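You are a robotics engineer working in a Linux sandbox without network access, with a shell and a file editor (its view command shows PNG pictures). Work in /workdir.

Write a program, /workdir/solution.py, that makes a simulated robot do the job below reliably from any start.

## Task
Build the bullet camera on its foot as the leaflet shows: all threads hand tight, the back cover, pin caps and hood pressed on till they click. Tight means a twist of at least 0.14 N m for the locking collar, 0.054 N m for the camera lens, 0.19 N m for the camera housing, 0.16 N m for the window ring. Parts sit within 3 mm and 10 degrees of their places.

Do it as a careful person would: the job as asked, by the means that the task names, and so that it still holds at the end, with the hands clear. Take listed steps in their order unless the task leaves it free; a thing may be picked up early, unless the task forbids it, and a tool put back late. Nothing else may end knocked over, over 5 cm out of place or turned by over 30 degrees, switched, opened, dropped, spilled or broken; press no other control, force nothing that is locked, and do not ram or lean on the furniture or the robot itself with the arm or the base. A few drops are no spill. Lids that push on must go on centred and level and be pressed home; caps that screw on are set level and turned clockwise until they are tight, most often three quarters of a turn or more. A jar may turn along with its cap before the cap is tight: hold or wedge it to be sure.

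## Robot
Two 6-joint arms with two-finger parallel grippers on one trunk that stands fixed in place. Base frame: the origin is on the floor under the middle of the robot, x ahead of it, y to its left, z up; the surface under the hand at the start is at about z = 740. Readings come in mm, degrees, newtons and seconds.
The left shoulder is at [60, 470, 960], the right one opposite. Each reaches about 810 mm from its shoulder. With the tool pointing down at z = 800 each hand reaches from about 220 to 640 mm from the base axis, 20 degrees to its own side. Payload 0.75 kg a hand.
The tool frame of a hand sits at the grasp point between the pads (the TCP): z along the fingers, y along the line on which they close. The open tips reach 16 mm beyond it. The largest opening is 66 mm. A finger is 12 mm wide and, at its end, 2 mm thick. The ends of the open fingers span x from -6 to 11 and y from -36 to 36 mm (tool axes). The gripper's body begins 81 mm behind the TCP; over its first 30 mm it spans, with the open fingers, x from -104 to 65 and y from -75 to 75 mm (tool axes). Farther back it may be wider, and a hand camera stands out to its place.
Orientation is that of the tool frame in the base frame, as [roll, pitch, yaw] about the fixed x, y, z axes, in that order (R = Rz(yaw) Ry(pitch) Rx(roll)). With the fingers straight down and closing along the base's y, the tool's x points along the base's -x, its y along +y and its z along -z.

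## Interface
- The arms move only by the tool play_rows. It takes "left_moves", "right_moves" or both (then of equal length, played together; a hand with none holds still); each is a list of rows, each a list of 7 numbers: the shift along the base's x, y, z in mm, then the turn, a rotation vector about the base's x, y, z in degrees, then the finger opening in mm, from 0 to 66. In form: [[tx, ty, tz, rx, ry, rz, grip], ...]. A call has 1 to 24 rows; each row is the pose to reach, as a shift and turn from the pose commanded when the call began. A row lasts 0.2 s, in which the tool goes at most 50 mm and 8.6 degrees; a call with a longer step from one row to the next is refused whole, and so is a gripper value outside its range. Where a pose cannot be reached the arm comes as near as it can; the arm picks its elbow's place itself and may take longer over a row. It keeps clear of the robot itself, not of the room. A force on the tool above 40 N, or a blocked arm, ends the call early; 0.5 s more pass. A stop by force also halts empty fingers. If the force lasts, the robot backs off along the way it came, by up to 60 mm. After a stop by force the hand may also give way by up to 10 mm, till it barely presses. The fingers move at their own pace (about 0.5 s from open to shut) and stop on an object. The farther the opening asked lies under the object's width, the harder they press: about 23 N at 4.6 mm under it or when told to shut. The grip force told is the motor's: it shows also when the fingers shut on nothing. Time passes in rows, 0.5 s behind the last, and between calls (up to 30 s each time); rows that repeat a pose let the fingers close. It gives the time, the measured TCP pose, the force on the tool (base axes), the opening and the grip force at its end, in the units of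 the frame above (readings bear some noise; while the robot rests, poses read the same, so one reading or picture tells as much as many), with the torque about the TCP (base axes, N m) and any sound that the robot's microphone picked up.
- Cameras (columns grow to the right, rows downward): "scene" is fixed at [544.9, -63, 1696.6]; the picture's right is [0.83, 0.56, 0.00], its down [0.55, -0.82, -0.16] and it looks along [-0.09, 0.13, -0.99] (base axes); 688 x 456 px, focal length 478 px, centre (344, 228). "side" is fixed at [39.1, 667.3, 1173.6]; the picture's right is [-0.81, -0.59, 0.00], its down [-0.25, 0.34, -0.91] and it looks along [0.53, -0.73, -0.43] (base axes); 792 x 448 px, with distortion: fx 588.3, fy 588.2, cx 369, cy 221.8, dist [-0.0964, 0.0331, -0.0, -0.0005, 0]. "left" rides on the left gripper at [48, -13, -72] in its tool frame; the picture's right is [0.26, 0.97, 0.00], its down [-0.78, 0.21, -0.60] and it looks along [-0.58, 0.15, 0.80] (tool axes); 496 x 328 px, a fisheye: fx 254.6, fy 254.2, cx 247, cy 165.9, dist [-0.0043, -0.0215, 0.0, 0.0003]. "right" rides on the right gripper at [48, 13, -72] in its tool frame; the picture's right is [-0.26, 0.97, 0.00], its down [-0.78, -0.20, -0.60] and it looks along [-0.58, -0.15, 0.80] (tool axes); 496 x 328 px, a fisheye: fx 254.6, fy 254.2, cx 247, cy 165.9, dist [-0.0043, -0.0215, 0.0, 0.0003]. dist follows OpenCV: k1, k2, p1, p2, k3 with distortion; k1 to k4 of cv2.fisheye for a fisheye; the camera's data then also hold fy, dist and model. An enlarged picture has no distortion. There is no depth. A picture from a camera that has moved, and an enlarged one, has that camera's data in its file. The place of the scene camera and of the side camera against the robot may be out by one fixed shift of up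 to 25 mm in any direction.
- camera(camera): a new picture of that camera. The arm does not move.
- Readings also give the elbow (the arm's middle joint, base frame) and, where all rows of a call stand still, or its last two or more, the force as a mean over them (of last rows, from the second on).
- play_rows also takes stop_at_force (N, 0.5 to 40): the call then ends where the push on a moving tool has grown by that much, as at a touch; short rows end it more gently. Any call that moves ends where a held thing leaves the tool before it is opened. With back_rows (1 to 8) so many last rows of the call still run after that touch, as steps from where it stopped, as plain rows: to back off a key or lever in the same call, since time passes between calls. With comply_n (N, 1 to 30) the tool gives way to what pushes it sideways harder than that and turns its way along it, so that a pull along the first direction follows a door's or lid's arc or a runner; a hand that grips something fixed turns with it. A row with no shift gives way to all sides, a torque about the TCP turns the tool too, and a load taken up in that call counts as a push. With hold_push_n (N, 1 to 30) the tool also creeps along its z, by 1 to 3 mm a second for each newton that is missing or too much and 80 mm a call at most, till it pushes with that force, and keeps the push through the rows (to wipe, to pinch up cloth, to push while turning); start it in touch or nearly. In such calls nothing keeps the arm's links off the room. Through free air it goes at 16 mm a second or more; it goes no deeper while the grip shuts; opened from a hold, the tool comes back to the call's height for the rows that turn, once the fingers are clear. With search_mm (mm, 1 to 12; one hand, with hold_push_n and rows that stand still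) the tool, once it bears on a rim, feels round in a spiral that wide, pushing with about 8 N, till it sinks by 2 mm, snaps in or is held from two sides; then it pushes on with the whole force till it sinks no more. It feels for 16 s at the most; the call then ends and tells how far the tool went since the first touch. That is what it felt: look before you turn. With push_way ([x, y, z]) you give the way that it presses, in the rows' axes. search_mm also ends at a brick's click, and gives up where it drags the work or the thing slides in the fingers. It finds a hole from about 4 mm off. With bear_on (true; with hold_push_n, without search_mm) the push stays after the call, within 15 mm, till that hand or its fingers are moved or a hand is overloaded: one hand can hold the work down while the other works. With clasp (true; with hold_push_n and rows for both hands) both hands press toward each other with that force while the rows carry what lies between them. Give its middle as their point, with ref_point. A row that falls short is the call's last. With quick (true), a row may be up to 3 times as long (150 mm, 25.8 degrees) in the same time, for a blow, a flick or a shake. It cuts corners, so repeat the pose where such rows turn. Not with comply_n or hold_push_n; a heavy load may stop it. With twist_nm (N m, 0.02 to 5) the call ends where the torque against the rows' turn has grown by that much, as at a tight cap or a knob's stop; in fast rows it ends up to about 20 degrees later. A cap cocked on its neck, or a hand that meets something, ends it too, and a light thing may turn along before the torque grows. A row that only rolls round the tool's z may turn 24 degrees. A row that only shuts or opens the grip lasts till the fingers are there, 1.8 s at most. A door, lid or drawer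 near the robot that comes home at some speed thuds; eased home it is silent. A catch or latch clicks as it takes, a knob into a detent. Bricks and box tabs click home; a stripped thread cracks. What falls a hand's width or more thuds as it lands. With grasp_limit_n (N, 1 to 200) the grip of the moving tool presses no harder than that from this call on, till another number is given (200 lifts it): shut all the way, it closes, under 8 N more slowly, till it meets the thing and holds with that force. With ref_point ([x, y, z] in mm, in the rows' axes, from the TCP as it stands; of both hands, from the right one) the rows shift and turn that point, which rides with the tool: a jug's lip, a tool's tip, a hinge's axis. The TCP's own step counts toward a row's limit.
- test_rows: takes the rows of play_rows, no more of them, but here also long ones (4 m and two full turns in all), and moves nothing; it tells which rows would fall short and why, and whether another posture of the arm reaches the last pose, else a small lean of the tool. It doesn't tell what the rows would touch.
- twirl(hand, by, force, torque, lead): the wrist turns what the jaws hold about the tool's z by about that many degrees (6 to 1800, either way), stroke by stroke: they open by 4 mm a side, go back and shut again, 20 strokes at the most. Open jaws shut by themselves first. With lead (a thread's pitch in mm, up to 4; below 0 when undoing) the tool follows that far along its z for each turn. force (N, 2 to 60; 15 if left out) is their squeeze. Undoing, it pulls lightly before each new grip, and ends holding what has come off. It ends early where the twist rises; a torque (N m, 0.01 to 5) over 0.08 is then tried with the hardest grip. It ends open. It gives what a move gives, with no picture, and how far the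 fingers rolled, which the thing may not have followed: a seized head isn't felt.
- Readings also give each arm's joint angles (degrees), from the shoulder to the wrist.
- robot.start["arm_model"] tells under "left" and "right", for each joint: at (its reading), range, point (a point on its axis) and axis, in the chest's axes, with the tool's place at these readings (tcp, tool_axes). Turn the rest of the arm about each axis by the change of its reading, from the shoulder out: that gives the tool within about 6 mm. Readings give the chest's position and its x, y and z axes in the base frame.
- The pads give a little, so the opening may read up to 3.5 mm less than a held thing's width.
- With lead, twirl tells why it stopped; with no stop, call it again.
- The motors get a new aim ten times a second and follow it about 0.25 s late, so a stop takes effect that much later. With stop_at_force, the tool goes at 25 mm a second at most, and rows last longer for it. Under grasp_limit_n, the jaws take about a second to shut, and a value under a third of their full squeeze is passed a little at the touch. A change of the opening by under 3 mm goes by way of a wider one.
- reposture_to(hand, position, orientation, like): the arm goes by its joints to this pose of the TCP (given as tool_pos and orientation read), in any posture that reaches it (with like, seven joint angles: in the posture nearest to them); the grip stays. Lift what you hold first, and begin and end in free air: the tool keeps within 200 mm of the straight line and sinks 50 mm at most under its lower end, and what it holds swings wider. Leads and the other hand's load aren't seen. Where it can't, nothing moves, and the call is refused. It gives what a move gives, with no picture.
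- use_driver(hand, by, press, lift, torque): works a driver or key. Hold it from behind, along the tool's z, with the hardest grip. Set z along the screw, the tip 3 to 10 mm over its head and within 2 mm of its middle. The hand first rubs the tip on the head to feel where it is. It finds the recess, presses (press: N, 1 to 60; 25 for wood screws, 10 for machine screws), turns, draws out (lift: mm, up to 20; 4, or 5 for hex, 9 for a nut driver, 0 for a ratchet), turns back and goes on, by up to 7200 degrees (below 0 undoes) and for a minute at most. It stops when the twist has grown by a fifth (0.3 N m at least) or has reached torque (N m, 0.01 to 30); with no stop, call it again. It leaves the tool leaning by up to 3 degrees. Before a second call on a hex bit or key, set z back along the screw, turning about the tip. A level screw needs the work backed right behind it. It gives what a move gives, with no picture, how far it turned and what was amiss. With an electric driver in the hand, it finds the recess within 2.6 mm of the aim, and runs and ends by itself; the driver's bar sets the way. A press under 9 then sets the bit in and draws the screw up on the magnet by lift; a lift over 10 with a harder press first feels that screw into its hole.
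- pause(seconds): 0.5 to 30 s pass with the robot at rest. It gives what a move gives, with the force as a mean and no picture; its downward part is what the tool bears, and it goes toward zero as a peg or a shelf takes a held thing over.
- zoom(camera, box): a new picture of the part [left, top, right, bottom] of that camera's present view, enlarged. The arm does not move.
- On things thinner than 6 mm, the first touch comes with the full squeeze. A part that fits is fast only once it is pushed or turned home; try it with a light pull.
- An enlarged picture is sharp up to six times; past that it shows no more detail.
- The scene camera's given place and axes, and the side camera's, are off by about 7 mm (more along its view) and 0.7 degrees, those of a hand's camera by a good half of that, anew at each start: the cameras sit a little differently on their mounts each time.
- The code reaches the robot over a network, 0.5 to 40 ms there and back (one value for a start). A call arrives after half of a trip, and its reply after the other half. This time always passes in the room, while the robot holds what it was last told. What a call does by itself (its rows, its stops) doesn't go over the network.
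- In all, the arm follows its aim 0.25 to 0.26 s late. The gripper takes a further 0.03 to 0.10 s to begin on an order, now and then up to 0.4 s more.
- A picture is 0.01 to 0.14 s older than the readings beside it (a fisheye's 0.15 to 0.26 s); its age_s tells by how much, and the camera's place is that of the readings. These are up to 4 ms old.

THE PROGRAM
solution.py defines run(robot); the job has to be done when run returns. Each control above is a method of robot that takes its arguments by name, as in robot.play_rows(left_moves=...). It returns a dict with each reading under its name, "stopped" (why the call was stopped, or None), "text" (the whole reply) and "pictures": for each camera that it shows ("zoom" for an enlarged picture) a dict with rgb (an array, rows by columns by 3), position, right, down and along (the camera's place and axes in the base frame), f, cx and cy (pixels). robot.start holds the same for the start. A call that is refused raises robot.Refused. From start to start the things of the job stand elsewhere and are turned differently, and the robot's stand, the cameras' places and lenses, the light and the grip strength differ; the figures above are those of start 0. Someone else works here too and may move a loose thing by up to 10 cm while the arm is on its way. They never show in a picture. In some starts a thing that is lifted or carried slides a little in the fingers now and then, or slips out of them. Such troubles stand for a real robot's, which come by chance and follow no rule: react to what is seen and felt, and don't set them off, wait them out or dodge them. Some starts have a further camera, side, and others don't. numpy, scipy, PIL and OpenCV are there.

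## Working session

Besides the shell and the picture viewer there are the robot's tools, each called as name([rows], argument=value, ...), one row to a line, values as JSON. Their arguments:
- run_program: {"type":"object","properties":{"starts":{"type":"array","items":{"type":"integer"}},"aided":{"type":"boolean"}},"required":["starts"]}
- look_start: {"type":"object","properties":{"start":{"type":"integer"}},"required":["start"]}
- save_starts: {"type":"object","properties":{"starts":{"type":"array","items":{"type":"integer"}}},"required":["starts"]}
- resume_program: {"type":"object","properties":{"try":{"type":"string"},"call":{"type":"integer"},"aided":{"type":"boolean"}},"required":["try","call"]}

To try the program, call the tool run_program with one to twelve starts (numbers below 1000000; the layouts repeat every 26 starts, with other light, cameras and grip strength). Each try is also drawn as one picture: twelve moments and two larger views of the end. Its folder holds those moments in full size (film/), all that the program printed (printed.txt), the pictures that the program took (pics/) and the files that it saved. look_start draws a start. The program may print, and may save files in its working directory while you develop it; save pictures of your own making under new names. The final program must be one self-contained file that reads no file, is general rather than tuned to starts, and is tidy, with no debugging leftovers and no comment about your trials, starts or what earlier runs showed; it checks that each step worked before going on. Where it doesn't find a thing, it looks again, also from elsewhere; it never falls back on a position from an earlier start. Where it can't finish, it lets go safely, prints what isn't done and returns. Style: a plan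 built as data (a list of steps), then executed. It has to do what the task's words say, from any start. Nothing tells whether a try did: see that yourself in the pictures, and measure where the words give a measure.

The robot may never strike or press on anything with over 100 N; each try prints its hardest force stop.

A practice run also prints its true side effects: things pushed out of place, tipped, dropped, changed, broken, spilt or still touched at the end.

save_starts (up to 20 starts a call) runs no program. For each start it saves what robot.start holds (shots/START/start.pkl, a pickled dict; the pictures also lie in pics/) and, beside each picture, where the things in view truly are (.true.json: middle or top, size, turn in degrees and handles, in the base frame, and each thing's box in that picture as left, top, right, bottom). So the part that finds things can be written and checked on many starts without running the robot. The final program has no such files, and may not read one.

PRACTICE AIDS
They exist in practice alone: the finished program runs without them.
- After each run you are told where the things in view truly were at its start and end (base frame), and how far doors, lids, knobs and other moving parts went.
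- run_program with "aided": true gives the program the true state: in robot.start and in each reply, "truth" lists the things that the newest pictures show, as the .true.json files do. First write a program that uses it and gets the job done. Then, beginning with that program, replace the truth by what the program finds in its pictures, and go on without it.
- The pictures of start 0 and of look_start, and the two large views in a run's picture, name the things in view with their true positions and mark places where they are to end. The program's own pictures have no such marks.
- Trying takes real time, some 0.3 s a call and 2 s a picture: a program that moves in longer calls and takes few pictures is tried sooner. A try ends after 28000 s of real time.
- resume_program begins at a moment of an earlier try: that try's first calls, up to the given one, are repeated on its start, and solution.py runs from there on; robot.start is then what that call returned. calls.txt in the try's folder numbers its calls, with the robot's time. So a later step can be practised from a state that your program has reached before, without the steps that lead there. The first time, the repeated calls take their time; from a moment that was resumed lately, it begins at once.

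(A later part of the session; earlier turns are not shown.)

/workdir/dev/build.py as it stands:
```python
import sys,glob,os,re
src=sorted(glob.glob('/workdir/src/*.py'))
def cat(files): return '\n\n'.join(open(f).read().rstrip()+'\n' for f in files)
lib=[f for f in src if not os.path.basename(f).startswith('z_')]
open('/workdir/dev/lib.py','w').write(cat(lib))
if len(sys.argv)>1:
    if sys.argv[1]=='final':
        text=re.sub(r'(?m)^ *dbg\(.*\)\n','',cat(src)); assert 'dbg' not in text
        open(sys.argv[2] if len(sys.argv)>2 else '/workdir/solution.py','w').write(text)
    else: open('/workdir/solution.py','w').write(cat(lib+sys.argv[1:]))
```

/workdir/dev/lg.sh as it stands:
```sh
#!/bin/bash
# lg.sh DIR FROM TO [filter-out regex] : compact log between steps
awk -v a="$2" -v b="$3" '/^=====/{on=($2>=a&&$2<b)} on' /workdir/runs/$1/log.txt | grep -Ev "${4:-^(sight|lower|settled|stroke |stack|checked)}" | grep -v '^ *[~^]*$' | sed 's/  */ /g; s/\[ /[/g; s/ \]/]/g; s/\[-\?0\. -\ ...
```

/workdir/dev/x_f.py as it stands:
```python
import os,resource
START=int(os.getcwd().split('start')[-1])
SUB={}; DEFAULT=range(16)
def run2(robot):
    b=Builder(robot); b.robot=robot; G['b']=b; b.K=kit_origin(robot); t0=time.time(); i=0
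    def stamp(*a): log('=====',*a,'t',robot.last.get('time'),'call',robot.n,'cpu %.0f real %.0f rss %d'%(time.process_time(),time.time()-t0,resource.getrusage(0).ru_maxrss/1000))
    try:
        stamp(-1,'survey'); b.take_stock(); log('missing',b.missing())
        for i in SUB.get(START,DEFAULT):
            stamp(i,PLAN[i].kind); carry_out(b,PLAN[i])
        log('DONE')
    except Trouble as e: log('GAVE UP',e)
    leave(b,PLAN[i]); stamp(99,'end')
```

```bash
cd /workdir; python dev/build.py dev/exp.py dev/x_f.py; (timeout 170 python dev/replay.py 042_start87 cur; tail -4 /tmp/rp_start87/log.txt | cut -c1-160; grep -c . /tmp/rp_start87/log.txt; grep '=====\|Error' /tmp/rp_start87/log.txt | tail -3) > /tmp/o1 2>&1 & (timeout 170 python dev/replay.py 042_start78 cur; tail -4 /tmp/rp_start78/log.txt | cut -c1-160; grep '=====\|Error' /tmp/rp_start78/log.txt | tail -3) > /tmp/o2 2>&1; wait; cat /tmp/o1 /tmp/o2; python dev/build.py final /tmp/final.py; python dev/chk.py /tmp/final.py | tail
```

```text
call 308: play_rows instead of zoom
sight left 0.66 349 [-0.38  0.06 -0.23 -0.1  -0.12 -0.01]
stack v30  0.81/689 [-0.4 -0.   0.4 -0.1 -0.2  0.1] at [-0.3  0.4 30.4] tilt 0.2 [-0.7 -2.1  1. ]
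held v30 seal 0.95/340 [-0.2  0.2  0.5  0.9 -1.1  0.6] at [-1.1 -0.8 76.6] tilt 1.5 TRUE -1 -1 76.0 y-51 t1
settled 0 [-0.68 -1.21  3.21]
184
===== 0 collar t 122.1 call 82 cpu 22 real 22 rss 290
===== 1 cover t 329.2 call 233 cpu 33 real 32 rss 290
===== 2 seal t 372.9 call 279 cpu 35 real 34 rss 290
call 426: zoom instead of play_rows
lower 0 [ 1.07 -0.66  1.16] [ 8.3 -8.3  3.5]
lower 0 [ 1.26 -0.91  1.24] [-14.6  14.    3.6]
lower 1 [-0.56 -0.82  0.72] [-3.9  5.3 -0.2]
lower 2 [ 0.43 -0.71 -0.3 ] [-10.    7.1   2.7]
===== 0 collar t 171.1 call 108 cpu 40 real 39 rss 296
===== 1 cover t 509.8 call 362 cpu 59 real 58 rss 296
===== 2 seal t 541.6 call 398 cpu 60 real 60 rss 296
```

```bash
cd /workdir; rm -rf /tmp/src_044; cp -r src /tmp/src_044; tail -3 solution.py
```

```text
        log('DONE')
    except Trouble as e: log('GAVE UP',e)
    leave(b,PLAN[i]); stamp(99,'end')
```

run_program(starts=[105,108,122,131,134,148,119,110,124,107,114,121], aided=true)

```text
start 105: the program ran to its end; ended at 2279 s after 1702 calls; force stops 0; side effects: none; picture: runs/044_start105/film.png
truly, at the start (base frame, mm): sealing ring middle [575.0, 351.0, 760.0], turned -90.0 degrees; power board middle [485.0, 355.0, 763.0], turned -90.0 degrees; sensor board middle [395.0, 355.0, 763.0], turned -90.0 degrees; infrared board middle [395.0, 275.0, 762.0], turned -90.0 degrees; short spacer middle [345.0, 88.0, 755.0], turned 106.0 degrees; short spacer middle [523.0, 303.0, 755.0], turned 148.0 degrees; short spacer middle [339.0, 57.0, 755.0], turned -86.0 degrees; short spacer middle [305.0, 54.0, 745.0], turned -94.0 degrees; locking collar middle [580.0, 424.0, 754.0], turned -77.0 degrees; back cover middle [476.0, 25.0, 788.0], turned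 92.0 degrees; camera lens middle [329.0, 20.0, 763.0], turned -37.0 degrees; pin cap middle [650.0, -144.0, 744.0], turned -95.0 degrees; pin cap middle [414.0, 146.0, 756.0], turned -96.0 degrees; camera housing middle [634.0, 95.0, 777.0], turned -98.0 degrees; window ring middle [370.0, -154.0, 758.0], turned 15.0 degrees; sun hood middle [609.0, -67.0, 773.0], turned -41.0 degrees
truly, at the end (base frame, mm): sealing ring middle [531.0, 119.0, 808.0], turned -119.0 degrees; power board middle [531.0, 119.0, 822.0], turned -89.0 degrees; sensor board middle [531.0, 120.0, 835.0], turned -90.0 degrees; infrared board middle [530.0, 120.0, 847.0], turned -90.0 degrees; short spacer middle [530.0, 103.0, 837.0], turned 6.0 degrees; short spacer middle [530.0, 102.0, 824.0], turned 4.0 degrees; short spacer middle [531.0, 137.0, 824.0], turned 170.0 degrees; short spacer middle [530.0, 137.0, 837.0], turned -103.0 degrees; locking collar middle [530.0, 120.0, 786.0], turned -153.0 degrees; back cover middle [530.0, 120.0, 814.0], turned 90.0 degrees; camera lens middle [531.0, 120.0, 847.0], turned -17.0 degrees; pin cap middle [530.0, 137.0, 851.0], turned 175.0 degrees; pin cap middle [530.0, 103.0, 851.0], turned 101.0 degrees; camera housing middle [530.0, 120.0, 837.0], turned -68.0 degrees; window ring middle [530.0, 120.0, 867.0], turned 65.0 degrees; sun hood middle [530.0, 120.0, 872.0], turned -90.0 degrees
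spacer: no spacer is in sight

start 108: the program ran to its end; ended at 2564 s after 1983 calls; force stops 0; side effects: none; picture: runs/044_start108/film.png
truly, at the start (base frame, mm): sealing ring middle [575.0, 301.0, 760.0], turned -90.0 degrees; power board middle [485.0, 305.0, 763.0], turned -90.0 degrees; sensor board middle [395.0, 305.0, 763.0], turned -90.0 degrees; infrared board middle [395.0, 225.0, 762.0], turned -90.0 degrees; short spacer middle [294.0, 366.0, 745.0], turned -104.0 degrees; short spacer middle [418.0, -8.0, 755.0], turned 90.0 degrees; short spacer middle [326.0, -121.0, 755.0], turned 46.0 degrees; short spacer middle [582.0, 44.0, 755.0], turned 52.0 degrees; locking collar middle [503.0, 9.0, 756.0], turned 158.0 degrees; back cover middle [291.0, 187.0, 769.0], turned 56.0 degrees; camera lens middle [679.0, -187.0, 748.0], turned -17.0 degrees; pin cap middle [312.0, 260.0, 744.0], turned -81.0 degrees; pin cap middle [626.0, -222.0, 756.0], turned -178.0 degrees; camera housing middle [305.0, -32.0, 774.0], turned -165.0 degrees; window ring middle [491.0, -72.0, 758.0], turned -3.0 degrees; sun hood middle [535.0, -210.0, 773.0], turned -4.0 degrees
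truly, at the end (base frame, mm): sealing ring middle [530.0, 69.0, 808.0], turned -136.0 degrees; power board middle [531.0, 69.0, 822.0], turned -90.0 degrees; sensor board middle [531.0, 69.0, 835.0], turned -90.0 degrees; infrared board middle [531.0, 69.0, 847.0], turned -89.0 degrees; short spacer middle [531.0, 86.0, 837.0], turned -23.0 degrees; short spacer middle [531.0, 52.0, 824.0], turned 108.0 degrees; short spacer middle [531.0, 52.0, 837.0], turned 109.0 degrees; short spacer middle [531.0, 87.0, 824.0], turned -15.0 degrees; locking collar middle [531.0, 69.0, 786.0], turned -161.0 degrees; back cover middle [531.0, 69.0, 814.0], turned -90.0 degrees; camera lens middle [531.0, 69.0, 847.0], turned 66.0 degrees; pin cap middle [531.0, 86.0, 851.0], turned -26.0 degrees; pin cap middle [531.0, 52.0, 851.0], turned -178.0 degrees; camera housing middle [531.0, 69.0, 837.0], turned -34.0 degrees; window ring middle [531.0, 69.0, 867.0], turned 42.0 degrees; sun hood middle [531.0, 69.0, 872.0], turned -91.0 degrees
seal: the seal does not go in
lens: the lens has rolled away

start 122: the program ran to its end; ended at 2148 s after 1723 calls; force stops 1, the hardest at 40 N; side effects: none; picture: runs/044_start122/film.png
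truly, at the start (base frame, mm): sealing ring middle [575.0, 151.0, 760.0], turned -90.0 degrees; power board middle [485.0, 155.0, 763.0], turned -90.0 degrees; sensor board middle [395.0, 155.0, 763.0], turned -90.0 degrees; infrared board middle [395.0, 75.0, 762.0], turned -90.0 degrees; short spacer middle [493.0, -403.0, 745.0], turned -48.0 degrees; locking collar middle [455.0, -87.0, 756.0], turned -102.0 degrees; back cover middle [433.0, 238.0, 778.0], turned 83.0 degrees; camera lens middle [542.0, -373.0, 763.0], turned -88.0 degrees; pin cap middle [437.0, 82.0, 756.0], turned 178.0 degrees; pin cap middle [344.0, -109.0, 756.0], turned -46.0 degrees; camera housing middle [575.0, 10.0, 777.0], turned -7.0 degrees; window ring middle [566.0, -253.0, 758.0], turned 13.0 degrees; sun hood middle [327.0, -201.0, 773.0], turned 158.0 degrees; camera kit board middle [480.0, -80.0, 752.0], turned -90.0 degrees; camera foot middle [530.0, -80.0, 771.0], turned -90.0 degrees
truly, at the end (base frame, mm): sealing ring middle [532.0, -79.0, 808.0], turned -150.0 degrees; power board middle [532.0, -80.0, 822.0], turned -91.0 degrees; sensor board middle [531.0, -79.0, 835.0], turned -93.0 degrees; infrared board middle [532.0, -79.0, 847.0], turned -92.0 degrees; locking collar middle [531.0, -79.0, 786.0], turned -114.0 degrees; back cover middle [531.0, -79.0, 814.0], turned 88.0 degrees; camera lens middle [531.0, -79.0, 847.0], turned 72.0 degrees; pin cap middle [532.0, -62.0, 851.0], turned -170.0 degrees; pin cap middle [530.0, -96.0, 851.0], turned -140.0 degrees; camera housing middle [531.0, -79.0, 837.0], turned 12.0 degrees; window ring middle [531.0, -79.0, 867.0], turned 22.0 degrees; sun hood middle [531.0, -79.0, 872.0], turned -90.0 degrees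; red t-shirt middle [420.0, -570.0, 773.0], its own corners (two of the hem, then the upper outer ends) [[403.0, -436.0, 758.0], [396.0, -555.0, 812.0], [543.0, -476.0, 746.0], [333.0, -484.0, 789.0]], the middle of its top edge [459.0, -696.0, 757.0], 14% lying open; grey washing basket middle [430.0, -576.0, 760.0], turned -90.0 degrees; teal t-shirt middle [674.0, 401.0, 772.0], its own corners (two of the hem, then the upper outer ends) [[648.0, 552.0, 749.0], [667.0, 406.0, 806.0], [795.0, 494.0, 745.0], [589.0, 485.0, 786.0]], the middle of its top edge [711.0, 270.0, 752.0], 15% lying open; cream washing basket middle [685.0, 410.0, 760.0], turned -90.0 degrees
spacer: no hand can take the spacer
spacer: the right arm was stopped

start 131: the program ran to its end; ended at 2158 s after 1681 calls; force stops 0; side effects: none; picture: runs/044_start131/film.png
truly, at the start (base frame, mm): sealing ring middle [575.0, 351.0, 760.0], turned -90.0 degrees; power board middle [485.0, 355.0, 763.0], turned -90.0 degrees; sensor board middle [395.0, 355.0, 763.0], turned -90.0 degrees; infrared board middle [395.0, 275.0, 762.0], turned -90.0 degrees; short spacer middle [345.0, 88.0, 755.0], turned 106.0 degrees; short spacer middle [523.0, 303.0, 755.0], turned 148.0 degrees; short spacer middle [339.0, 57.0, 755.0], turned -86.0 degrees; short spacer middle [305.0, 54.0, 745.0], turned -94.0 degrees; locking collar middle [580.0, 424.0, 754.0], turned -77.0 degrees; back cover middle [476.0, 25.0, 788.0], turned 92.0 degrees; camera lens middle [329.0, 20.0, 763.0], turned -37.0 degrees; pin cap middle [650.0, -144.0, 744.0], turned -95.0 degrees; pin cap middle [414.0, 146.0, 756.0], turned -96.0 degrees; camera housing middle [634.0, 95.0, 777.0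], turned -98.0 degrees; window ring middle [370.0, -154.0, 758.0], turned 15.0 degrees; sun hood middle [609.0, -67.0, 773.0], turned -41.0 degrees
truly, at the end (base frame, mm): sealing ring middle [531.0, 119.0, 808.0], turned -122.0 degrees; power board middle [531.0, 119.0, 822.0], turned -90.0 degrees; sensor board middle [531.0, 119.0, 835.0], turned -91.0 degrees; infrared board middle [530.0, 119.0, 847.0], turned -91.0 degrees; short spacer middle [530.0, 102.0, 837.0], turned -19.0 degrees; short spacer middle [530.0, 103.0, 824.0], turned -8.0 degrees; short spacer middle [530.0, 137.0, 824.0], turned 167.0 degrees; short spacer middle [530.0, 136.0, 837.0], turned -112.0 degrees; locking collar middle [531.0, 120.0, 786.0], turned 92.0 degrees; back cover middle [531.0, 120.0, 814.0], turned 89.0 degrees; camera lens middle [531.0, 119.0, 847.0], turned -18.0 degrees; pin cap middle [531.0, 137.0, 851.0], turned 75.0 degrees; pin cap middle [530.0, 103.0, 851.0], turned 103.0 degrees; camera housing middle [531.0, 120.0, 837.0], turned -151.0 degrees; window ring middle [531.0, 120.0, 867.0], turned 64.0 degrees; sun hood middle [531.0, 120.0, 872.0], turned -92.0 degrees
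collar: the housing left the fingers

start 134: the program ran to its end; ended at 2317 s after 1771 calls; force stops 0; side effects: none; picture: runs/044_start134/film.png
truly, at the start (base frame, mm): sealing ring middle [575.0, 301.0, 760.0], turned -90.0 degrees; power board middle [485.0, 305.0, 763.0], turned -90.0 degrees; sensor board middle [395.0, 305.0, 763.0], turned -90.0 degrees; infrared board middle [395.0, 225.0, 762.0], turned -90.0 degrees; short spacer middle [294.0, 366.0, 745.0], turned -104.0 degrees; short spacer middle [418.0, -8.0, 755.0], turned 90.0 degrees; short spacer middle [326.0, -121.0, 755.0], turned 46.0 degrees; short spacer middle [582.0, 44.0, 755.0], turned 52.0 degrees; locking collar middle [503.0, 9.0, 756.0], turned 158.0 degrees; back cover middle [291.0, 187.0, 769.0], turned 56.0 degrees; camera lens middle [679.0, -187.0, 748.0], turned -17.0 degrees; pin cap middle [312.0, 260.0, 744.0], turned -81.0 degrees; pin cap middle [626.0, -222.0, 756.0], turned -178.0 degrees; camera housing middle [305.0, -32.0, 774.0], turned -165.0 degrees; window ring middle [491.0, -72.0, 758.0], turned -3.0 degrees; sun hood middle [535.0, -210.0, 773.0], turned -4.0 degrees
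truly, at the end (base frame, mm): sealing ring middle [530.0, 70.0, 808.0], turned -120.0 degrees; power board middle [530.0, 70.0, 822.0], turned -91.0 degrees; sensor board middle [530.0, 71.0, 835.0], turned -91.0 degrees; infrared board middle [530.0, 70.0, 847.0], turned -90.0 degrees; short spacer middle [530.0, 87.0, 837.0], turned 45.0 degrees; short spacer middle [530.0, 52.0, 824.0], turned 112.0 degrees; short spacer middle [529.0, 53.0, 837.0], turned 68.0 degrees; short spacer middle [530.0, 86.0, 824.0], turned -68.0 degrees; locking collar middle [530.0, 70.0, 786.0], turned -161.0 degrees; back cover middle [530.0, 70.0, 814.0], turned -90.0 degrees; camera lens middle [530.0, 71.0, 847.0], turned -145.0 degrees; pin cap middle [530.0, 53.0, 851.0], turned -86.0 degrees; camera housing middle [530.0, 70.0, 837.0], turned -34.0 degrees; window ring middle [530.0, 70.0, 867.0], turned 58.0 degrees; sun hood middle [530.0, 70.0, 872.0], turned -92.0 degrees; red t-shirt middle [420.0, -420.0, 773.0], its own corners (two of the hem, then the upper outer ends) [[403.0, -286.0, 758.0], [396.0, -405.0, 812.0], [543.0, -326.0, 746.0], [333.0, -334.0, 789.0]], the middle of its top edge [459.0, -546.0, 757.0], 14% lying open
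spacer: the spacer is not where it was
cap: the cap is not where it was

start 148: the program ran to its end; ended at 1728 s after 1266 calls; force stops 1, the hardest at 42 N; side effects: cam foot tipped; picture: runs/044_start148/film.png
truly, at the start (base frame, mm): sealing ring middle [575.0, 151.0, 760.0], turned -90.0 degrees; power board middle [485.0, 155.0, 763.0], turned -90.0 degrees; sensor board middle [395.0, 155.0, 763.0], turned -90.0 degrees; infrared board middle [395.0, 75.0, 762.0], turned -90.0 degrees; short spacer middle [612.0, -46.0, 755.0], turned 77.0 degrees; short spacer middle [650.0, -63.0, 744.0], turned -93.0 degrees; short spacer middle [647.0, -201.0, 745.0], turned -21.0 degrees; short spacer middle [493.0, -403.0, 745.0], turned -48.0 degrees; locking collar middle [455.0, -87.0, 756.0], turned -102.0 degrees; back cover middle [433.0, 238.0, 778.0], turned 83.0 degrees; camera lens middle [542.0, -373.0, 763.0], turned -88.0 degrees; pin cap middle [437.0, 82.0, 756.0], turned 178.0 degrees; pin cap middle [344.0, -109.0, 756.0], turned -46.0 degrees; camera housing middle [575.0, 10.0, 777.0], turned -7.0 degrees; window ring middle [566.0, -253.0, 758.0], turned 13.0 degrees; sun hood middle [327.0, -201.0, 773.0], turned 158.0 degrees
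truly, at the end (base frame, mm): sealing ring middle [575.0, 150.0, 760.0], turned -92.0 degrees; power board middle [485.0, 155.0, 763.0], turned -90.0 degrees; sensor board middle [395.0, 155.0, 763.0], turned -90.0 degrees; infrared board middle [395.0, 75.0, 762.0], turned -90.0 degrees; short spacer middle [362.0, -2.0, 755.0], turned 144.0 degrees; short spacer middle [667.0, -110.0, 744.0], turned -54.0 degrees; short spacer middle [647.0, -201.0, 745.0], turned -21.0 degrees; short spacer middle [493.0, -403.0, 745.0], turned -48.0 degrees; locking collar middle [581.0, -378.0, 775.0], turned 32.0 degrees; back cover middle [564.0, -356.0, 780.0], turned 37.0 degrees; camera lens middle [540.0, -372.0, 764.0], turned -81.0 degrees; pin cap middle [437.0, 82.0, 756.0], turned 178.0 degrees; pin cap middle [344.0, -109.0, 756.0], turned -46.0 degrees; camera housing middle [597.0, 30.0, 777.0], turned -6.0 degrees; window ring middle [572.0, -254.0, 758.0], turned 19.0 degrees; sun hood middle [326.0, -199.0, 773.0], turned 158.0 degrees
cover: the cover has turned too far in the fingers
seal: the camera's body is not where it was
seal: the right arm was stopped
seal: the camera's body is not where it was
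seal: the camera's body is not where it was
seal: the camera's body is not where it was
seal: the camera's body is not where it was
seal: the camera's body is not where it was
seal: the camera's body is not where it was

start 119: the program ran to its end; ended at 2116 s after 1635 calls; force stops 0; side effects: none; picture: runs/044_start119/film.png
truly, at the start (base frame, mm): sealing ring middle [575.0, 251.0, 760.0], turned -90.0 degrees; power board middle [485.0, 255.0, 763.0], turned -90.0 degrees; sensor board middle [395.0, 255.0, 763.0], turned -90.0 degrees; infrared board middle [395.0, 175.0, 762.0], turned -90.0 degrees; short spacer middle [293.0, 100.0, 745.0], turned -100.0 degrees; short spacer middle [612.0, 49.0, 755.0], turned 43.0 degrees; short spacer middle [307.0, 238.0, 744.0], turned -88.0 degrees; locking collar middle [361.0, 89.0, 756.0], turned 136.0 degrees; back cover middle [582.0, 112.0, 788.0], turned 6.0 degrees; camera lens middle [619.0, -207.0, 763.0], turned 95.0 degrees; pin cap middle [455.0, -158.0, 756.0], turned 35.0 degrees; pin cap middle [332.0, -97.0, 756.0], turned -107.0 degrees; camera housing middle [539.0, -147.0, 777.0], turned 19.0 degrees; window ring middle [440.0, 75.0, 758.0], turned -103.0 degrees; sun hood middle [540.0, -261.0, 773.0], turned 95.0 degrees; camera kit board middle [480.0, 20.0, 752.0], turned -90.0 degrees
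truly, at the end (base frame, mm): sealing ring middle [530.0, 20.0, 808.0], turned -142.0 degrees; power board middle [530.0, 20.0, 822.0], turned -90.0 degrees; sensor board middle [530.0, 21.0, 835.0], turned -90.0 degrees; infrared board middle [530.0, 20.0, 847.0], turned -90.0 degrees; short spacer middle [530.0, 2.0, 824.0], turned 158.0 degrees; short spacer middle [530.0, 3.0, 837.0], turned 82.0 degrees; short spacer middle [530.0, 37.0, 837.0], turned 158.0 degrees; locking collar middle [530.0, 20.0, 786.0], turned -104.0 degrees; back cover middle [530.0, 20.0, 814.0], turned -90.0 degrees; camera lens middle [530.0, 21.0, 847.0], turned 85.0 degrees; pin cap middle [530.0, 37.0, 851.0], turned -30.0 degrees; pin cap middle [530.0, 3.0, 851.0], turned 20.0 degrees; camera housing middle [530.0, 20.0, 837.0], turned 90.0 degrees; window ring middle [530.0, 20.0, 867.0], turned -134.0 degrees; sun hood middle [530.0, 20.0, 872.0], turned -91.0 degrees; red t-shirt middle [420.0, -470.0, 773.0], its own corners (two of the hem, then the upper outer ends) [[403.0, -336.0, 758.0], [396.0, -455.0, 812.0], [543.0, -376.0, 746.0], [333.0, -384.0, 789.0]], the middle of its top edge [459.0, -596.0, 757.0], 14% lying open

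start 110: the program ran to its end; ended at 2049 s after 1692 calls; force stops 1, the hardest at 40 N; side effects: none; picture: runs/044_start110/film.png
truly, at the start (base frame, mm): sealing ring middle [625.0, 201.0, 760.0], turned -90.0 degrees; power board middle [535.0, 205.0, 763.0], turned -90.0 degrees; sensor board middle [445.0, 205.0, 763.0], turned -90.0 degrees; infrared board middle [445.0, 125.0, 762.0], turned -90.0 degrees; short spacer middle [645.0, 262.0, 755.0], turned -156.0 degrees; short spacer middle [383.0, -284.0, 755.0], turned -85.0 degrees; short spacer middle [530.0, -337.0, 744.0], turned 148.0 degrees; short spacer middle [446.0, -164.0, 755.0], turned -80.0 degrees; locking collar middle [366.0, -187.0, 754.0], turned -105.0 degrees; back cover middle [364.0, 3.0, 778.0], turned 88.0 degrees; camera lens middle [659.0, -199.0, 763.0], turned 89.0 degrees; pin cap middle [520.0, -27.0, 756.0], turned -14.0 degrees; pin cap middle [468.0, 52.0, 756.0], turned -128.0 degrees; camera housing middle [444.0, -296.0, 777.0], turned 88.0 degrees; window ring middle [361.0, -92.0, 755.0], turned -173.0 degrees; sun hood middle [614.0, -288.0, 773.0], turned 91.0 degrees
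truly, at the end (base frame, mm): sealing ring middle [581.0, -30.0, 808.0], turned -139.0 degrees; power board middle [581.0, -30.0, 822.0], turned -89.0 degrees; sensor board middle [580.0, -30.0, 835.0], turned -89.0 degrees; infrared board middle [580.0, -31.0, 847.0], turned -89.0 degrees; short spacer middle [581.0, -47.0, 837.0], turned 114.0 degrees; short spacer middle [580.0, -14.0, 824.0], turned -6.0 degrees; short spacer middle [581.0, -47.0, 824.0], turned -176.0 degrees; locking collar middle [580.0, -30.0, 786.0], turned 111.0 degrees; back cover middle [580.0, -30.0, 814.0], turned 91.0 degrees; camera lens middle [580.0, -30.0, 847.0], turned 119.0 degrees; pin cap middle [581.0, -47.0, 851.0], turned 63.0 degrees; pin cap middle [580.0, -13.0, 851.0], turned -84.0 degrees; camera housing middle [580.0, -30.0, 837.0], turned -142.0 degrees; window ring middle [580.0, -30.0, 867.0], turned 32.0 degrees; sun hood middle [580.0, -30.0, 872.0], turned -92.0 degrees; red t-shirt middle [470.0, -520.0, 773.0], its own corners (two of the hem, then the upper outer ends) [[453.0, -386.0, 758.0], [446.0, -505.0, 812.0], [593.0, -426.0, 746.0], [383.0, -434.0, 789.0]], the middle of its top edge [509.0, -646.0, 757.0], 14% lying open
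collar: the right arm was stopped

start 124: the program ran to its end; ended at 1776 s after 1400 calls; force stops 0; side effects: none; picture: runs/044_start124/film.png
truly, at the start (base frame, mm): sealing ring middle [575.0, 151.0, 760.0], turned -90.0 degrees; power board middle [485.0, 155.0, 763.0], turned -90.0 degrees; sensor board middle [395.0, 155.0, 763.0], turned -90.0 degrees; infrared board middle [395.0, 75.0, 762.0], turned -90.0 degrees; short spacer middle [336.0, -98.0, 755.0], turned 150.0 degrees; short spacer middle [614.0, -61.0, 755.0], turned -4.0 degrees; short spacer middle [437.0, 86.0, 755.0], turned -144.0 degrees; short spacer middle [537.0, -153.0, 755.0], turned 127.0 degrees; locking collar middle [305.0, -173.0, 751.0], turned -59.0 degrees; back cover middle [587.0, 48.0, 788.0], turned -113.0 degrees; camera lens middle [423.0, -131.0, 763.0], turned -124.0 degrees; pin cap middle [455.0, -366.0, 756.0], turned -23.0 degrees; pin cap middle [333.0, 62.0, 756.0], turned -78.0 degrees; camera housing middle [343.0, -278.0, 777.0], turned 122.0 degrees; window ring middle [542.0, -355.0, 758.0], turned 27.0 degrees; sun hood middle [625.0, -184.0, 773.0], turned 96.0 degrees
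truly, at the end (base frame, mm): sealing ring middle [530.0, -80.0, 808.0], turned -152.0 degrees; power board middle [531.0, -80.0, 822.0], turned -92.0 degrees; sensor board middle [531.0, -79.0, 835.0], turned -92.0 degrees; infrared board middle [532.0, -79.0, 852.0], turned -87.0 degrees; short spacer middle [530.0, -97.0, 838.0], turned 11.0 degrees; short spacer middle [531.0, -63.0, 824.0], turned 17.0 degrees; short spacer middle [531.0, -63.0, 837.0], turned -165.0 degrees; short spacer middle [530.0, -97.0, 824.0], turned 108.0 degrees; locking collar middle [530.0, -80.0, 786.0], turned 155.0 degrees; back cover middle [530.0, -80.0, 814.0], turned -92.0 degrees; camera lens middle [531.0, -79.0, 848.0], turned 106.0 degrees; pin cap middle [455.0, -366.0, 756.0], turned -23.0 degrees; pin cap middle [333.0, 62.0, 756.0], turned -78.0 degrees; camera housing middle [343.0, -278.0, 777.0], turned 122.0 degrees; window ring middle [542.0, -355.0, 758.0], turned 27.0 degrees; sun hood middle [625.0, -184.0, 773.0], turned 96.0 degrees
infrared: the infrared is not where it was put
infrared: no infrared is in sight
infrared: no infrared is in sight
infrared: no infrared is in sight
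infrared: no infrared is in sight
infrared: no infrared is in sight
infrared: no infrared is in sight
infrared: no infrared is in sight

start 107: the program ran to its end; ended at 1920 s after 1504 calls; force stops 0; side effects: none; picture: runs/044_start107/film.png
truly, at the start (base frame, mm): sealing ring middle [575.0, 251.0, 760.0], turned -90.0 degrees; power board middle [485.0, 255.0, 763.0], turned -90.0 degrees; sensor board middle [395.0, 255.0, 763.0], turned -90.0 degrees; infrared board middle [395.0, 175.0, 762.0], turned -90.0 degrees; short spacer middle [294.0, 153.0, 745.0], turned -26.0 degrees; short spacer middle [497.0, -133.0, 755.0], turned -38.0 degrees; short spacer middle [582.0, -42.0, 755.0], turned 41.0 degrees; short spacer middle [636.0, -177.0, 755.0], turned 92.0 degrees; locking collar middle [444.0, -142.0, 756.0], turned -36.0 degrees; back cover middle [565.0, 177.0, 788.0], turned -13.0 degrees; camera lens middle [533.0, -149.0, 763.0], turned 87.0 degrees; pin cap middle [610.0, -182.0, 756.0], turned 170.0 degrees; pin cap middle [538.0, -290.0, 744.0], turned 179.0 degrees; camera housing middle [598.0, -108.0, 777.0], turned -19.0 degrees; window ring middle [367.0, -233.0, 758.0], turned 95.0 degrees; sun hood middle [418.0, 50.0, 773.0], turned -137.0 degrees
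truly, at the end (base frame, mm): sealing ring middle [530.0, 19.0, 808.0], turned -137.0 degrees; power board middle [531.0, 19.0, 822.0], turned -89.0 degrees; sensor board middle [530.0, 20.0, 835.0], turned -89.0 degrees; infrared board middle [530.0, 20.0, 847.0], turned -89.0 degrees; short spacer middle [530.0, 3.0, 824.0], turned 112.0 degrees; short spacer middle [530.0, 3.0, 837.0], turned 21.0 degrees; short spacer middle [530.0, 37.0, 824.0], turned -17.0 degrees; locking collar middle [530.0, 20.0, 786.0], turned 55.0 degrees; back cover middle [530.0, 20.0, 814.0], turned -89.0 degrees; camera lens middle [530.0, 20.0, 847.0], turned 158.0 degrees; pin cap middle [530.0, 37.0, 852.0], turned 167.0 degrees; camera housing middle [530.0, 20.0, 837.0], turned 23.0 degrees; window ring middle [530.0, 20.0, 867.0], turned -146.0 degrees; sun hood middle [530.0, 20.0, 872.0], turned -90.0 degrees; red t-shirt middle [420.0, -470.0, 773.0], its own corners (two of the hem, then the upper outer ends) [[403.0, -336.0, 758.0], [396.0, -455.0, 812.0], [543.0, -376.0, 746.0], [333.0, -384.0, 789.0]], the middle of its top edge [459.0, -596.0, 757.0], 14% lying open; grey washing basket middle [430.0, -476.0, 760.0], turned -90.0 degrees

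start 114: the program ran to its end; ended at 2123 s after 1682 calls; force stops 0; side effects: none; picture: runs/044_start114/film.png
truly, at the start (base frame, mm): sealing ring middle [575.0, 251.0, 760.0], turned -90.0 degrees; power board middle [485.0, 255.0, 763.0], turned -90.0 degrees; sensor board middle [395.0, 255.0, 763.0], turned -90.0 degrees; infrared board middle [395.0, 175.0, 762.0], turned -90.0 degrees; short spacer middle [412.0, -189.0, 755.0], turned 82.0 degrees; short spacer middle [290.0, 278.0, 745.0], turned -32.0 degrees; short spacer middle [352.0, 139.0, 755.0], turned -94.0 degrees; short spacer middle [296.0, 102.0, 745.0], turned 93.0 degrees; locking collar middle [506.0, 316.0, 756.0], turned 74.0 degrees; back cover middle [620.0, 59.0, 788.0], turned -38.0 degrees; camera lens middle [516.0, -75.0, 763.0], turned 77.0 degrees; pin cap middle [309.0, -155.0, 744.0], turned 113.0 degrees; pin cap middle [303.0, -111.0, 746.0], turned -7.0 degrees; camera housing middle [619.0, -66.0, 777.0], turned 13.0 degrees; window ring middle [384.0, -254.0, 758.0], turned 66.0 degrees; sun hood middle [387.0, 43.0, 773.0], turned 177.0 degrees
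truly, at the end (base frame, mm): sealing ring middle [531.0, 20.0, 808.0], turned -141.0 degrees; power board middle [530.0, 20.0, 822.0], turned -89.0 degrees; sensor board middle [531.0, 20.0, 835.0], turned -90.0 degrees; infrared board middle [531.0, 20.0, 847.0], turned -90.0 degrees; short spacer middle [531.0, 3.0, 837.0], turned -157.0 degrees; short spacer middle [531.0, 37.0, 837.0], turned 74.0 degrees; short spacer middle [531.0, 3.0, 824.0], turned 21.0 degrees; short spacer middle [531.0, 37.0, 824.0], turned -111.0 degrees; locking collar middle [531.0, 20.0, 786.0], turned -66.0 degrees; back cover middle [531.0, 20.0, 814.0], turned -90.0 degrees; camera lens middle [531.0, 20.0, 847.0], turned 116.0 degrees; pin cap middle [531.0, 37.0, 851.0], turned -169.0 degrees; pin cap middle [531.0, 3.0, 851.0], turned -100.0 degrees; camera housing middle [531.0, 20.0, 837.0], turned 24.0 degrees; window ring middle [531.0, 20.0, 867.0], turned -178.0 degrees; sun hood middle [531.0, 20.0, 872.0], turned -89.0 degrees
cover: the cover is not where it was

start 121: the program ran to its end; ended at 2235 s after 1727 calls; force stops 0; side effects: none; picture: runs/044_start121/film.png
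truly, at the start (base frame, mm): sealing ring middle [575.0, 151.0, 760.0], turned -90.0 degrees; power board middle [485.0, 155.0, 763.0], turned -90.0 degrees; sensor board middle [395.0, 155.0, 763.0], turned -90.0 degrees; infrared board middle [395.0, 75.0, 762.0], turned -90.0 degrees; short spacer middle [413.0, 253.0, 745.0], turned -147.0 degrees; short spacer middle [436.0, -359.0, 755.0], turned 124.0 degrees; short spacer middle [291.0, 146.0, 745.0], turned -115.0 degrees; short spacer middle [481.0, -364.0, 755.0], turned 81.0 degrees; locking collar middle [309.0, -147.0, 752.0], turned -131.0 degrees; back cover middle [298.0, -56.0, 778.0], turned 9.0 degrees; camera lens middle [609.0, -56.0, 763.0], turned 14.0 degrees; pin cap middle [326.0, 12.0, 756.0], turned -153.0 degrees; pin cap middle [605.0, -115.0, 756.0], turned 148.0 degrees; camera housing middle [597.0, -227.0, 777.0], turned 80.0 degrees; window ring middle [304.0, -230.0, 754.0], turned 46.0 degrees; sun hood middle [495.0, -283.0, 773.0], turned -10.0 degrees
truly, at the end (base frame, mm): sealing ring middle [529.0, -80.0, 808.0], turned -159.0 degrees; power board middle [530.0, -81.0, 822.0], turned -90.0 degrees; sensor board middle [529.0, -80.0, 835.0], turned -91.0 degrees; infrared board middle [529.0, -80.0, 847.0], turned -91.0 degrees; short spacer middle [529.0, -63.0, 837.0], turned 88.0 degrees; short spacer middle [530.0, -63.0, 824.0], turned -97.0 degrees; short spacer middle [529.0, -97.0, 837.0], turned -132.0 degrees; short spacer middle [529.0, -97.0, 824.0], turned -109.0 degrees; locking collar middle [530.0, -80.0, 786.0], turned 105.0 degrees; back cover middle [530.0, -80.0, 814.0], turned -91.0 degrees; camera lens middle [529.0, -80.0, 847.0], turned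 -30.0 degrees; pin cap middle [530.0, -97.0, 851.0], turned -176.0 degrees; camera housing middle [530.0, -80.0, 837.0], turned 60.0 degrees; window ring middle [530.0, -80.0, 867.0], turned -95.0 degrees; sun hood middle [530.0, -80.0, 872.0], turned -91.0 degrees; red t-shirt middle [420.0, -570.0, 773.0], its own corners (two of the hem, then the upper outer ends) [[403.0, -436.0, 758.0], [396.0, -555.0, 812.0], [543.0, -476.0, 746.0], [333.0, -484.0, 789.0]], the middle of its top edge [459.0, -696.0, 757.0], 14% lying open
collar: the cap is not where it was
lens: the lens is not where it was
```

```bash
cd /workdir; dev/lg.sh 044_start148 1 3 '^sight|^checked' | cut -c1-170 | head -120
```

```text
===== 1 cover t 459.1 call 318 cpu 70 real 640 rss 260
plan cover [-97. 318. 28.] tilt 0 cost 7.7 left lean 45 grasp 45 w 49.4 62.0 LAST t 459.1
seen v35 cover 0.90/0 [0.7 -0.6 0.8 0.7 0.2 -0.2] at [-96.3 317.7 -9.] tilt 0.8 TRUE -97 318 -10.0 y173 t0
settled 1 [0.73 0.43 -0.43]
closed 47.1 [2.15 0.87 0.54]
stack v36 0.81/549 [0.3 0.9 -0. -0. 0.1 0.1] at [0.4 0.5 30.] tilt 0.1 [-1.4 -1. 1.2]
held v36 cover 0.46/589 [1.4 -2.3 0. 3.4 1.2 0.1] at [-0.9 -0.4 49.4] tilt 4.2 TRUE -1 -3 50.0 y7 t5
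stack v38 0.84/587 [0. -0.2 -0.2 0.1 0.1 0.1] at [0.3 0.2 29.8] tilt 0.1 [-1.9 -1.1 1.4]
held v38 cover 0.58/587 [-1.1 0.5 0.1 0.2 0.1 0.7] at [2.1 3.7 50.8] tilt 0.1 TRUE 2 3 51.0 y8 t0
settled 1 [1.18 0.78 3.15]
settled 6 [0.26 0.04 0.24]
lower 0 [-0.26 0.27 13.94] [-12.8 11.1 3.2]
lower 0 [0.22 -0.97 13.37] [-13.9 11.9 4.4]
lower 0 [-0.45 -0.33 12.94] [1.9 -1.4 -3.9]
lower 0 [-0.07 -1.35 12.92] [13.2 -11.8 -1.5]
lower 1 [-0.53 -0.24 13.14] [-7.3 8.5 -1.2]
lower 2 [0.03 -1.58 13.1] [-12.4 12.8 4.9]
lower 3 [0.84 0.45 13.89] [-10.8 9. 0.2]
lower 4 [0.21 -2.74 12.83] [11.4 -9.7 -0.2]
lower 5 [-0.37 -0.92 12.66] [10.4 -11.8 -4.2]
lower 6 [-0.79 0.38 13.1] [15.3 -14.7 -3.9]
lower 7 [-0.67 0.23 12.88] [12.2 -13.3 -0.9]
lower 8 [-0.31 -0.45 12.86] [-11.9 12.7 6.5]
stack v40 0.80/511 [-0. 0.4 -0.3 -0.1 -0. 1.4] at [0.2 0.6 29.7] tilt 0.1 [-1.8 -1.2 1.6]
held v40 cover 0.64/476 [-0.4 0.9 0. 1.3 0.5 0.9] at [-0.1 0.8 39.9] tilt 1.6 TRUE 0 -1 40.0 y8 t2
inserted [-0.36 0.18 14.2 1.59 0.51 0.38]
unsettled [-0.75 -0.13 -0.67]
lower 0 [-0.45 -0.77 12.92] [-4.4 3.9 4.6]
lower 0 [0.05 -1.86 13.05] [-4.6 4.8 5.6]
lower 0 [-0.37 -0.61 12.88] [10.7 -12.2 -1.8]
lower 0 [-0.15 -0.5 12.75] [11.3 -12. 1.2]
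lower 0 [-0.11 -0.7 12.74] [10.6 -9.5 2.6]
lower 1 [-0.3 -0.31 12.79] [-2.9 2.6 1.9]
lower 2 [-0.32 -0.33 12.82] [8.3 -5.6 1.8]
lower 3 [-0.21 -0.35 13.] [12.9 -11.5 2.3]
lower 4 [0.25 -1.96 12.55] [5.6 -4.7 7.7]
lower 5 [0.08 -1.25 12.71] [-4.8 2.7 6.8]
lower 6 [0.06 -0.85 12.74] [-4.3 5.2 4.4]
lower 7 [-0.43 0.55 12.8] [-0.1 -2.6 3.]
lower 8 [0.26 -0.88 12.57] [6.9 -5.6 8.8]
stack v42 0.81/515 [0.4 -0.6 -0.3 -0.1 0. 0.5] at [0.6 0. 29.7] tilt 0.1 [-1.3 -1. 1.3]
held v42 cover 0.65/485 [0. -0. 0.3 -0.3 -0.1 0.9] at [0.5 -0.1 39.8] tilt 0.3 TRUE 0 0 40.0 y9 t0
inserted [-0.12 -0.16 14.15 -0.09 -0.27 1.51]
unsettled [-0.39 -0.54 -0.78]
lower 0 [-0.02 -1.34 12.86] [6.7 -5.3 8.6]
lower 0 [0.09 -1.68 12.85] [4.5 -3.6 9.5]
lower 0 [0.1 -1.49 12.82] [7.6 -5.8 9.3]
lower 0 [-0.13 -1.35 12.81] [7.8 -8.3 7.3]
lower 0 [-0.06 -1.27 12.74] [7.9 -7.8 8.2]
lower 1 [-0.03 -1.11 12.77] [-1.1 -1.2 8.9]
lower 2 [-0.19 -0.73 12.75] [0.4 1.4 6.9]
lower 3 [-0.26 -0.66 12.81] [9.3 -8.2 7.6]
lower 4 [-0.17 -0.5 12.73] [-2.8 3.2 9.3]
lower 5 [-0.25 -0.23 12.8] [5.4 -7.1 6.5]
lower 6 [-0.11 -0.22 12.75] [0. -1.7 10.4]
lower 7 [0.22 -1.09 12.5] [3.9 -1.8 13.]
lower 8 [0.19 -1.12 12.5] [-8.7 7.8 14.]
stack v44 0.80/513 [0.1 -0.1 -0.6 0. 0. 0.1] at [0.7 -0.1 29.4] tilt 0.0 [-1.1 -0.9 1.4]
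held v44 cover 0.64/458 [-0.3 0.4 -0.1 0.8 0.4 1.4] at [0.6 -0.4 39.5] tilt 0.9 TRUE 0 0 40.0 y9 t1
inserted [-0.1 -0.28 14.09 -0.43 -0.82 2.53]
unsettled [-0.06 -1.34 -0.86]
stack v46 0.76/502 [-0.7 0.2 -0.4 -0.1 0.1 -0.8] at [0. 0.1 29.6] tilt 0.1 [-1.2 -0.9 1.6]
held v46 cover 0.64/589 [3. -7.5 0.7 -11.1 -3.8 2.5] at [0.2 -0.5 38.8] tilt 10.2 TRUE -1 6 39.0 y7 t10
TROUBLE the cover has turned too far in the fingers 
stack v48 0.70/491 [-0.1 -0.6 0.4 -0.2 0.1 0.1] at [-0.1 -0.5 30.4] tilt 0.2 [-0.5 1. 0.1]
placed v48 cover 0.28/630 [0.1 0.7 -2.4 -1.7 1.1 0.9] at [0.1 -0.5 36.5] tilt 11.6 TRUE 0 9 35.0 y0 t15
inspected v50 spacer 0.74/0 at [133.8 -32.6 -5.2] tilt 91.3 TRUE 137 -30 -11.5 y36 t90
found housing q0.74 [67. 109. 27.] t0 y-0 TRUE 68 110 0.0 y84 t0
found cover q0.36 [156. 243. 28.] t0 y47 TRUE 0 9 35.0 y0 t15
inspected v52 housing 0.77/0 at [67.5 109.7 0.1] tilt 0.0 TRUE 68 110 0.0 y84 t0
inspected v54 cover 0.00/0 at [155.2 241.6 -9.2] tilt 12.0 TRUE 0 9 34.0 y1 t16
stack v56 0.74/353 [-0.8 -0.2 1.1 0. 0.1 0.1] at [-0.9 -0.8 31.1] tilt 0.1 [0. 2.1 -0.1]
placed v56 cover 0.89/628 [0. 0.2 0.5 -0.1 -0.3 0.1] at [-1. -0.7 28.5] tilt 0.3 TRUE 0 0 27.0 y0 t0
stack v58 0.76/331 [0.5 0.1 1.2 0. 0.1 0.1] at [-0.5 -0.7 31.2] tilt 0.1 [-0.3 1.7 -0.3]
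placed v58 cover 0.90/628 [-0. -0. 1.2 0. 0.1 -0.1] at [-0.6 -0.5 28.5] tilt 0.3 TRUE 0 0 27.0 y0 t0
stack v60 0.78/222 [0.3 1.1 0.3 0.3 0.1 0.] at [-0.3 0.5 30.3] tilt 0.3 [-1. 1.3 1.1]
placed v60 cover 0.84/529 [0.1 -0.1 0.2 0.1 0.1 0.2] at [-0.3 0.7 27.5] tilt 0.2 TRUE 0 0 27.0 y0 t0
settled 5 [-0.37 0.59 1.57]
lower 0 [-0.12 0.13 1.79] [7.1 8.6 0.4]
lower 0 [0.35 0.34 1.66] [-11.1 -11.8 2.6]
lower 1 [0.44 0.34 1.66] [2.9 3.1 0.1]
HEARD snap
press 3 [0.32 0.27 -0.55] [8.6 8.7 7.] ['snap']
stack v62 0.80/178 [1. -0.5 0.9 -0.5 0. -0.1] at [0.6 0.1 30.9] tilt 0.5 [-0.7 1.3 2.3]
placed v62 cover 0.74/555 [0.1 0.3 0.2 -1.4 -0.4 -0.3] at [0.7 0.3 27.5] tilt 1.8 TRUE 0 1 29.0 y0 t1
===== 2 seal t 761.5 call 550 cpu 121 real 1065 rss 268
plan seal [45. 231. 10.] tilt 0 cost 8.3 left lean 40 grasp 40 w 56.0 66.0 LAST t 761.5
seen v64 seal 0.97/0 [0.9 -0. -0. 0.3 -0.2 -0.] at [45.9 231. 8.] tilt 0.3 TRUE 45 231 8.0 y0 t0
settled 5 [0.38 0.07 0.1]
lower 0 [0.11 0.74 3.38] [1.3 -2.5 3.1]
lower 0 [0.06 0.9 0.22] [0.6 -1.2 3.]
settled 3 [-0.13 0.74 0.29]
closed 54.7 [0.29 0.54 -0.23]
stack v65 0.05/484 [0.6 5.1 -1.4 -0. 0.1 0.6] at [1.2 4.9 24.6] tilt 0.1 [2.9 -1.5 1.9]
TROUBLE the camera's body is not where it was 
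held v67 seal 0.70/207 [1. 0.2 -0.4 0.5 0.1 0.3] at [49.9 233. 29.4] tilt 0.9 TRUE 48 233 30.0 y0 t1
settled 2 [0.49 0.41 0.09]
lower 0 [-0.01 0.69 2.22] [2.4 -2.3 2.8]
lower 0 [0.71 0.36 0.35] [-9.9 8.8 4.9]
STOPPED stopped in row 8 (right hand): the force on the tool passed its limit at 42 N (the readings are from after the stop); the commanded pose is now the measured one
TROUBLE the right arm was stopped 
inspected v68 spacer 0.62/0 at [134.4 -32.2 -5.8] tilt 90.8 TRUE 137 -30 -11.5 y36 t90
plan seal [46. 232. 10.] tilt 0 cost 8.3 left lean 40 grasp 40 w 56.0 66.0 LAST t 1013.8
seen v70 seal 0.97/0 [-1.1 -0.4 -0. 0.3 -0.2 -0.] at [45.1 231.4 8.] tilt 0.3 TRUE 44 231 8.0 y0 t0
settled 3 [-0.49 -0.31 -0.19]
lower 0 [0.09 -0.09 2.73] [2.1 -1.2 3.]
lower 0 [-0.25 0.07 -0.22] [1.9 -1.7 3.3]
settled 1 [-0.67 -0.17 -0.37]
closed 54.7 [-0.88 -0.23 -1.13]
stack v71 0.04/603 [3. -5.2 1.1 0.1 -0.3 -0.7] at [3.6 -5.4 27.1] tilt 0.3 [-5.8 5.6 -3.4]
TROUBLE the camera's body is not where it was 
held v73 seal 0.86/208 [-0.7 0.1 0.9 -1. -0.3 -0.6] at [47.9 234.3 33.8] tilt 1.9 TRUE 47 234 34.0 y0 t2
settled 1 [0.25 -0.02 1.08]
lower 0 [-0.99 1.15 1.65] [2.4 -2.7 3.2]
lower 0 [-0.26 0.71 1.17] [-10.5 8.9 5.8]
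lower 0 [0.07 -0.25 0.9] [3. -5.1 5.]
lower 1 [0.1 -0.22 0.92] [3.2 -3.4 4.5]
lower 2 [0.08 -0.24 0.9] [0.3 -2.1 2.6]
lower 3 [0.27 -0.21 0.84] [3.9 -4.1 5.7]
inspected v74 window 0.82/0 at [42.1 -174.5 0.1] tilt 0.0 TRUE 42 -174 0.0 y109 t0
```

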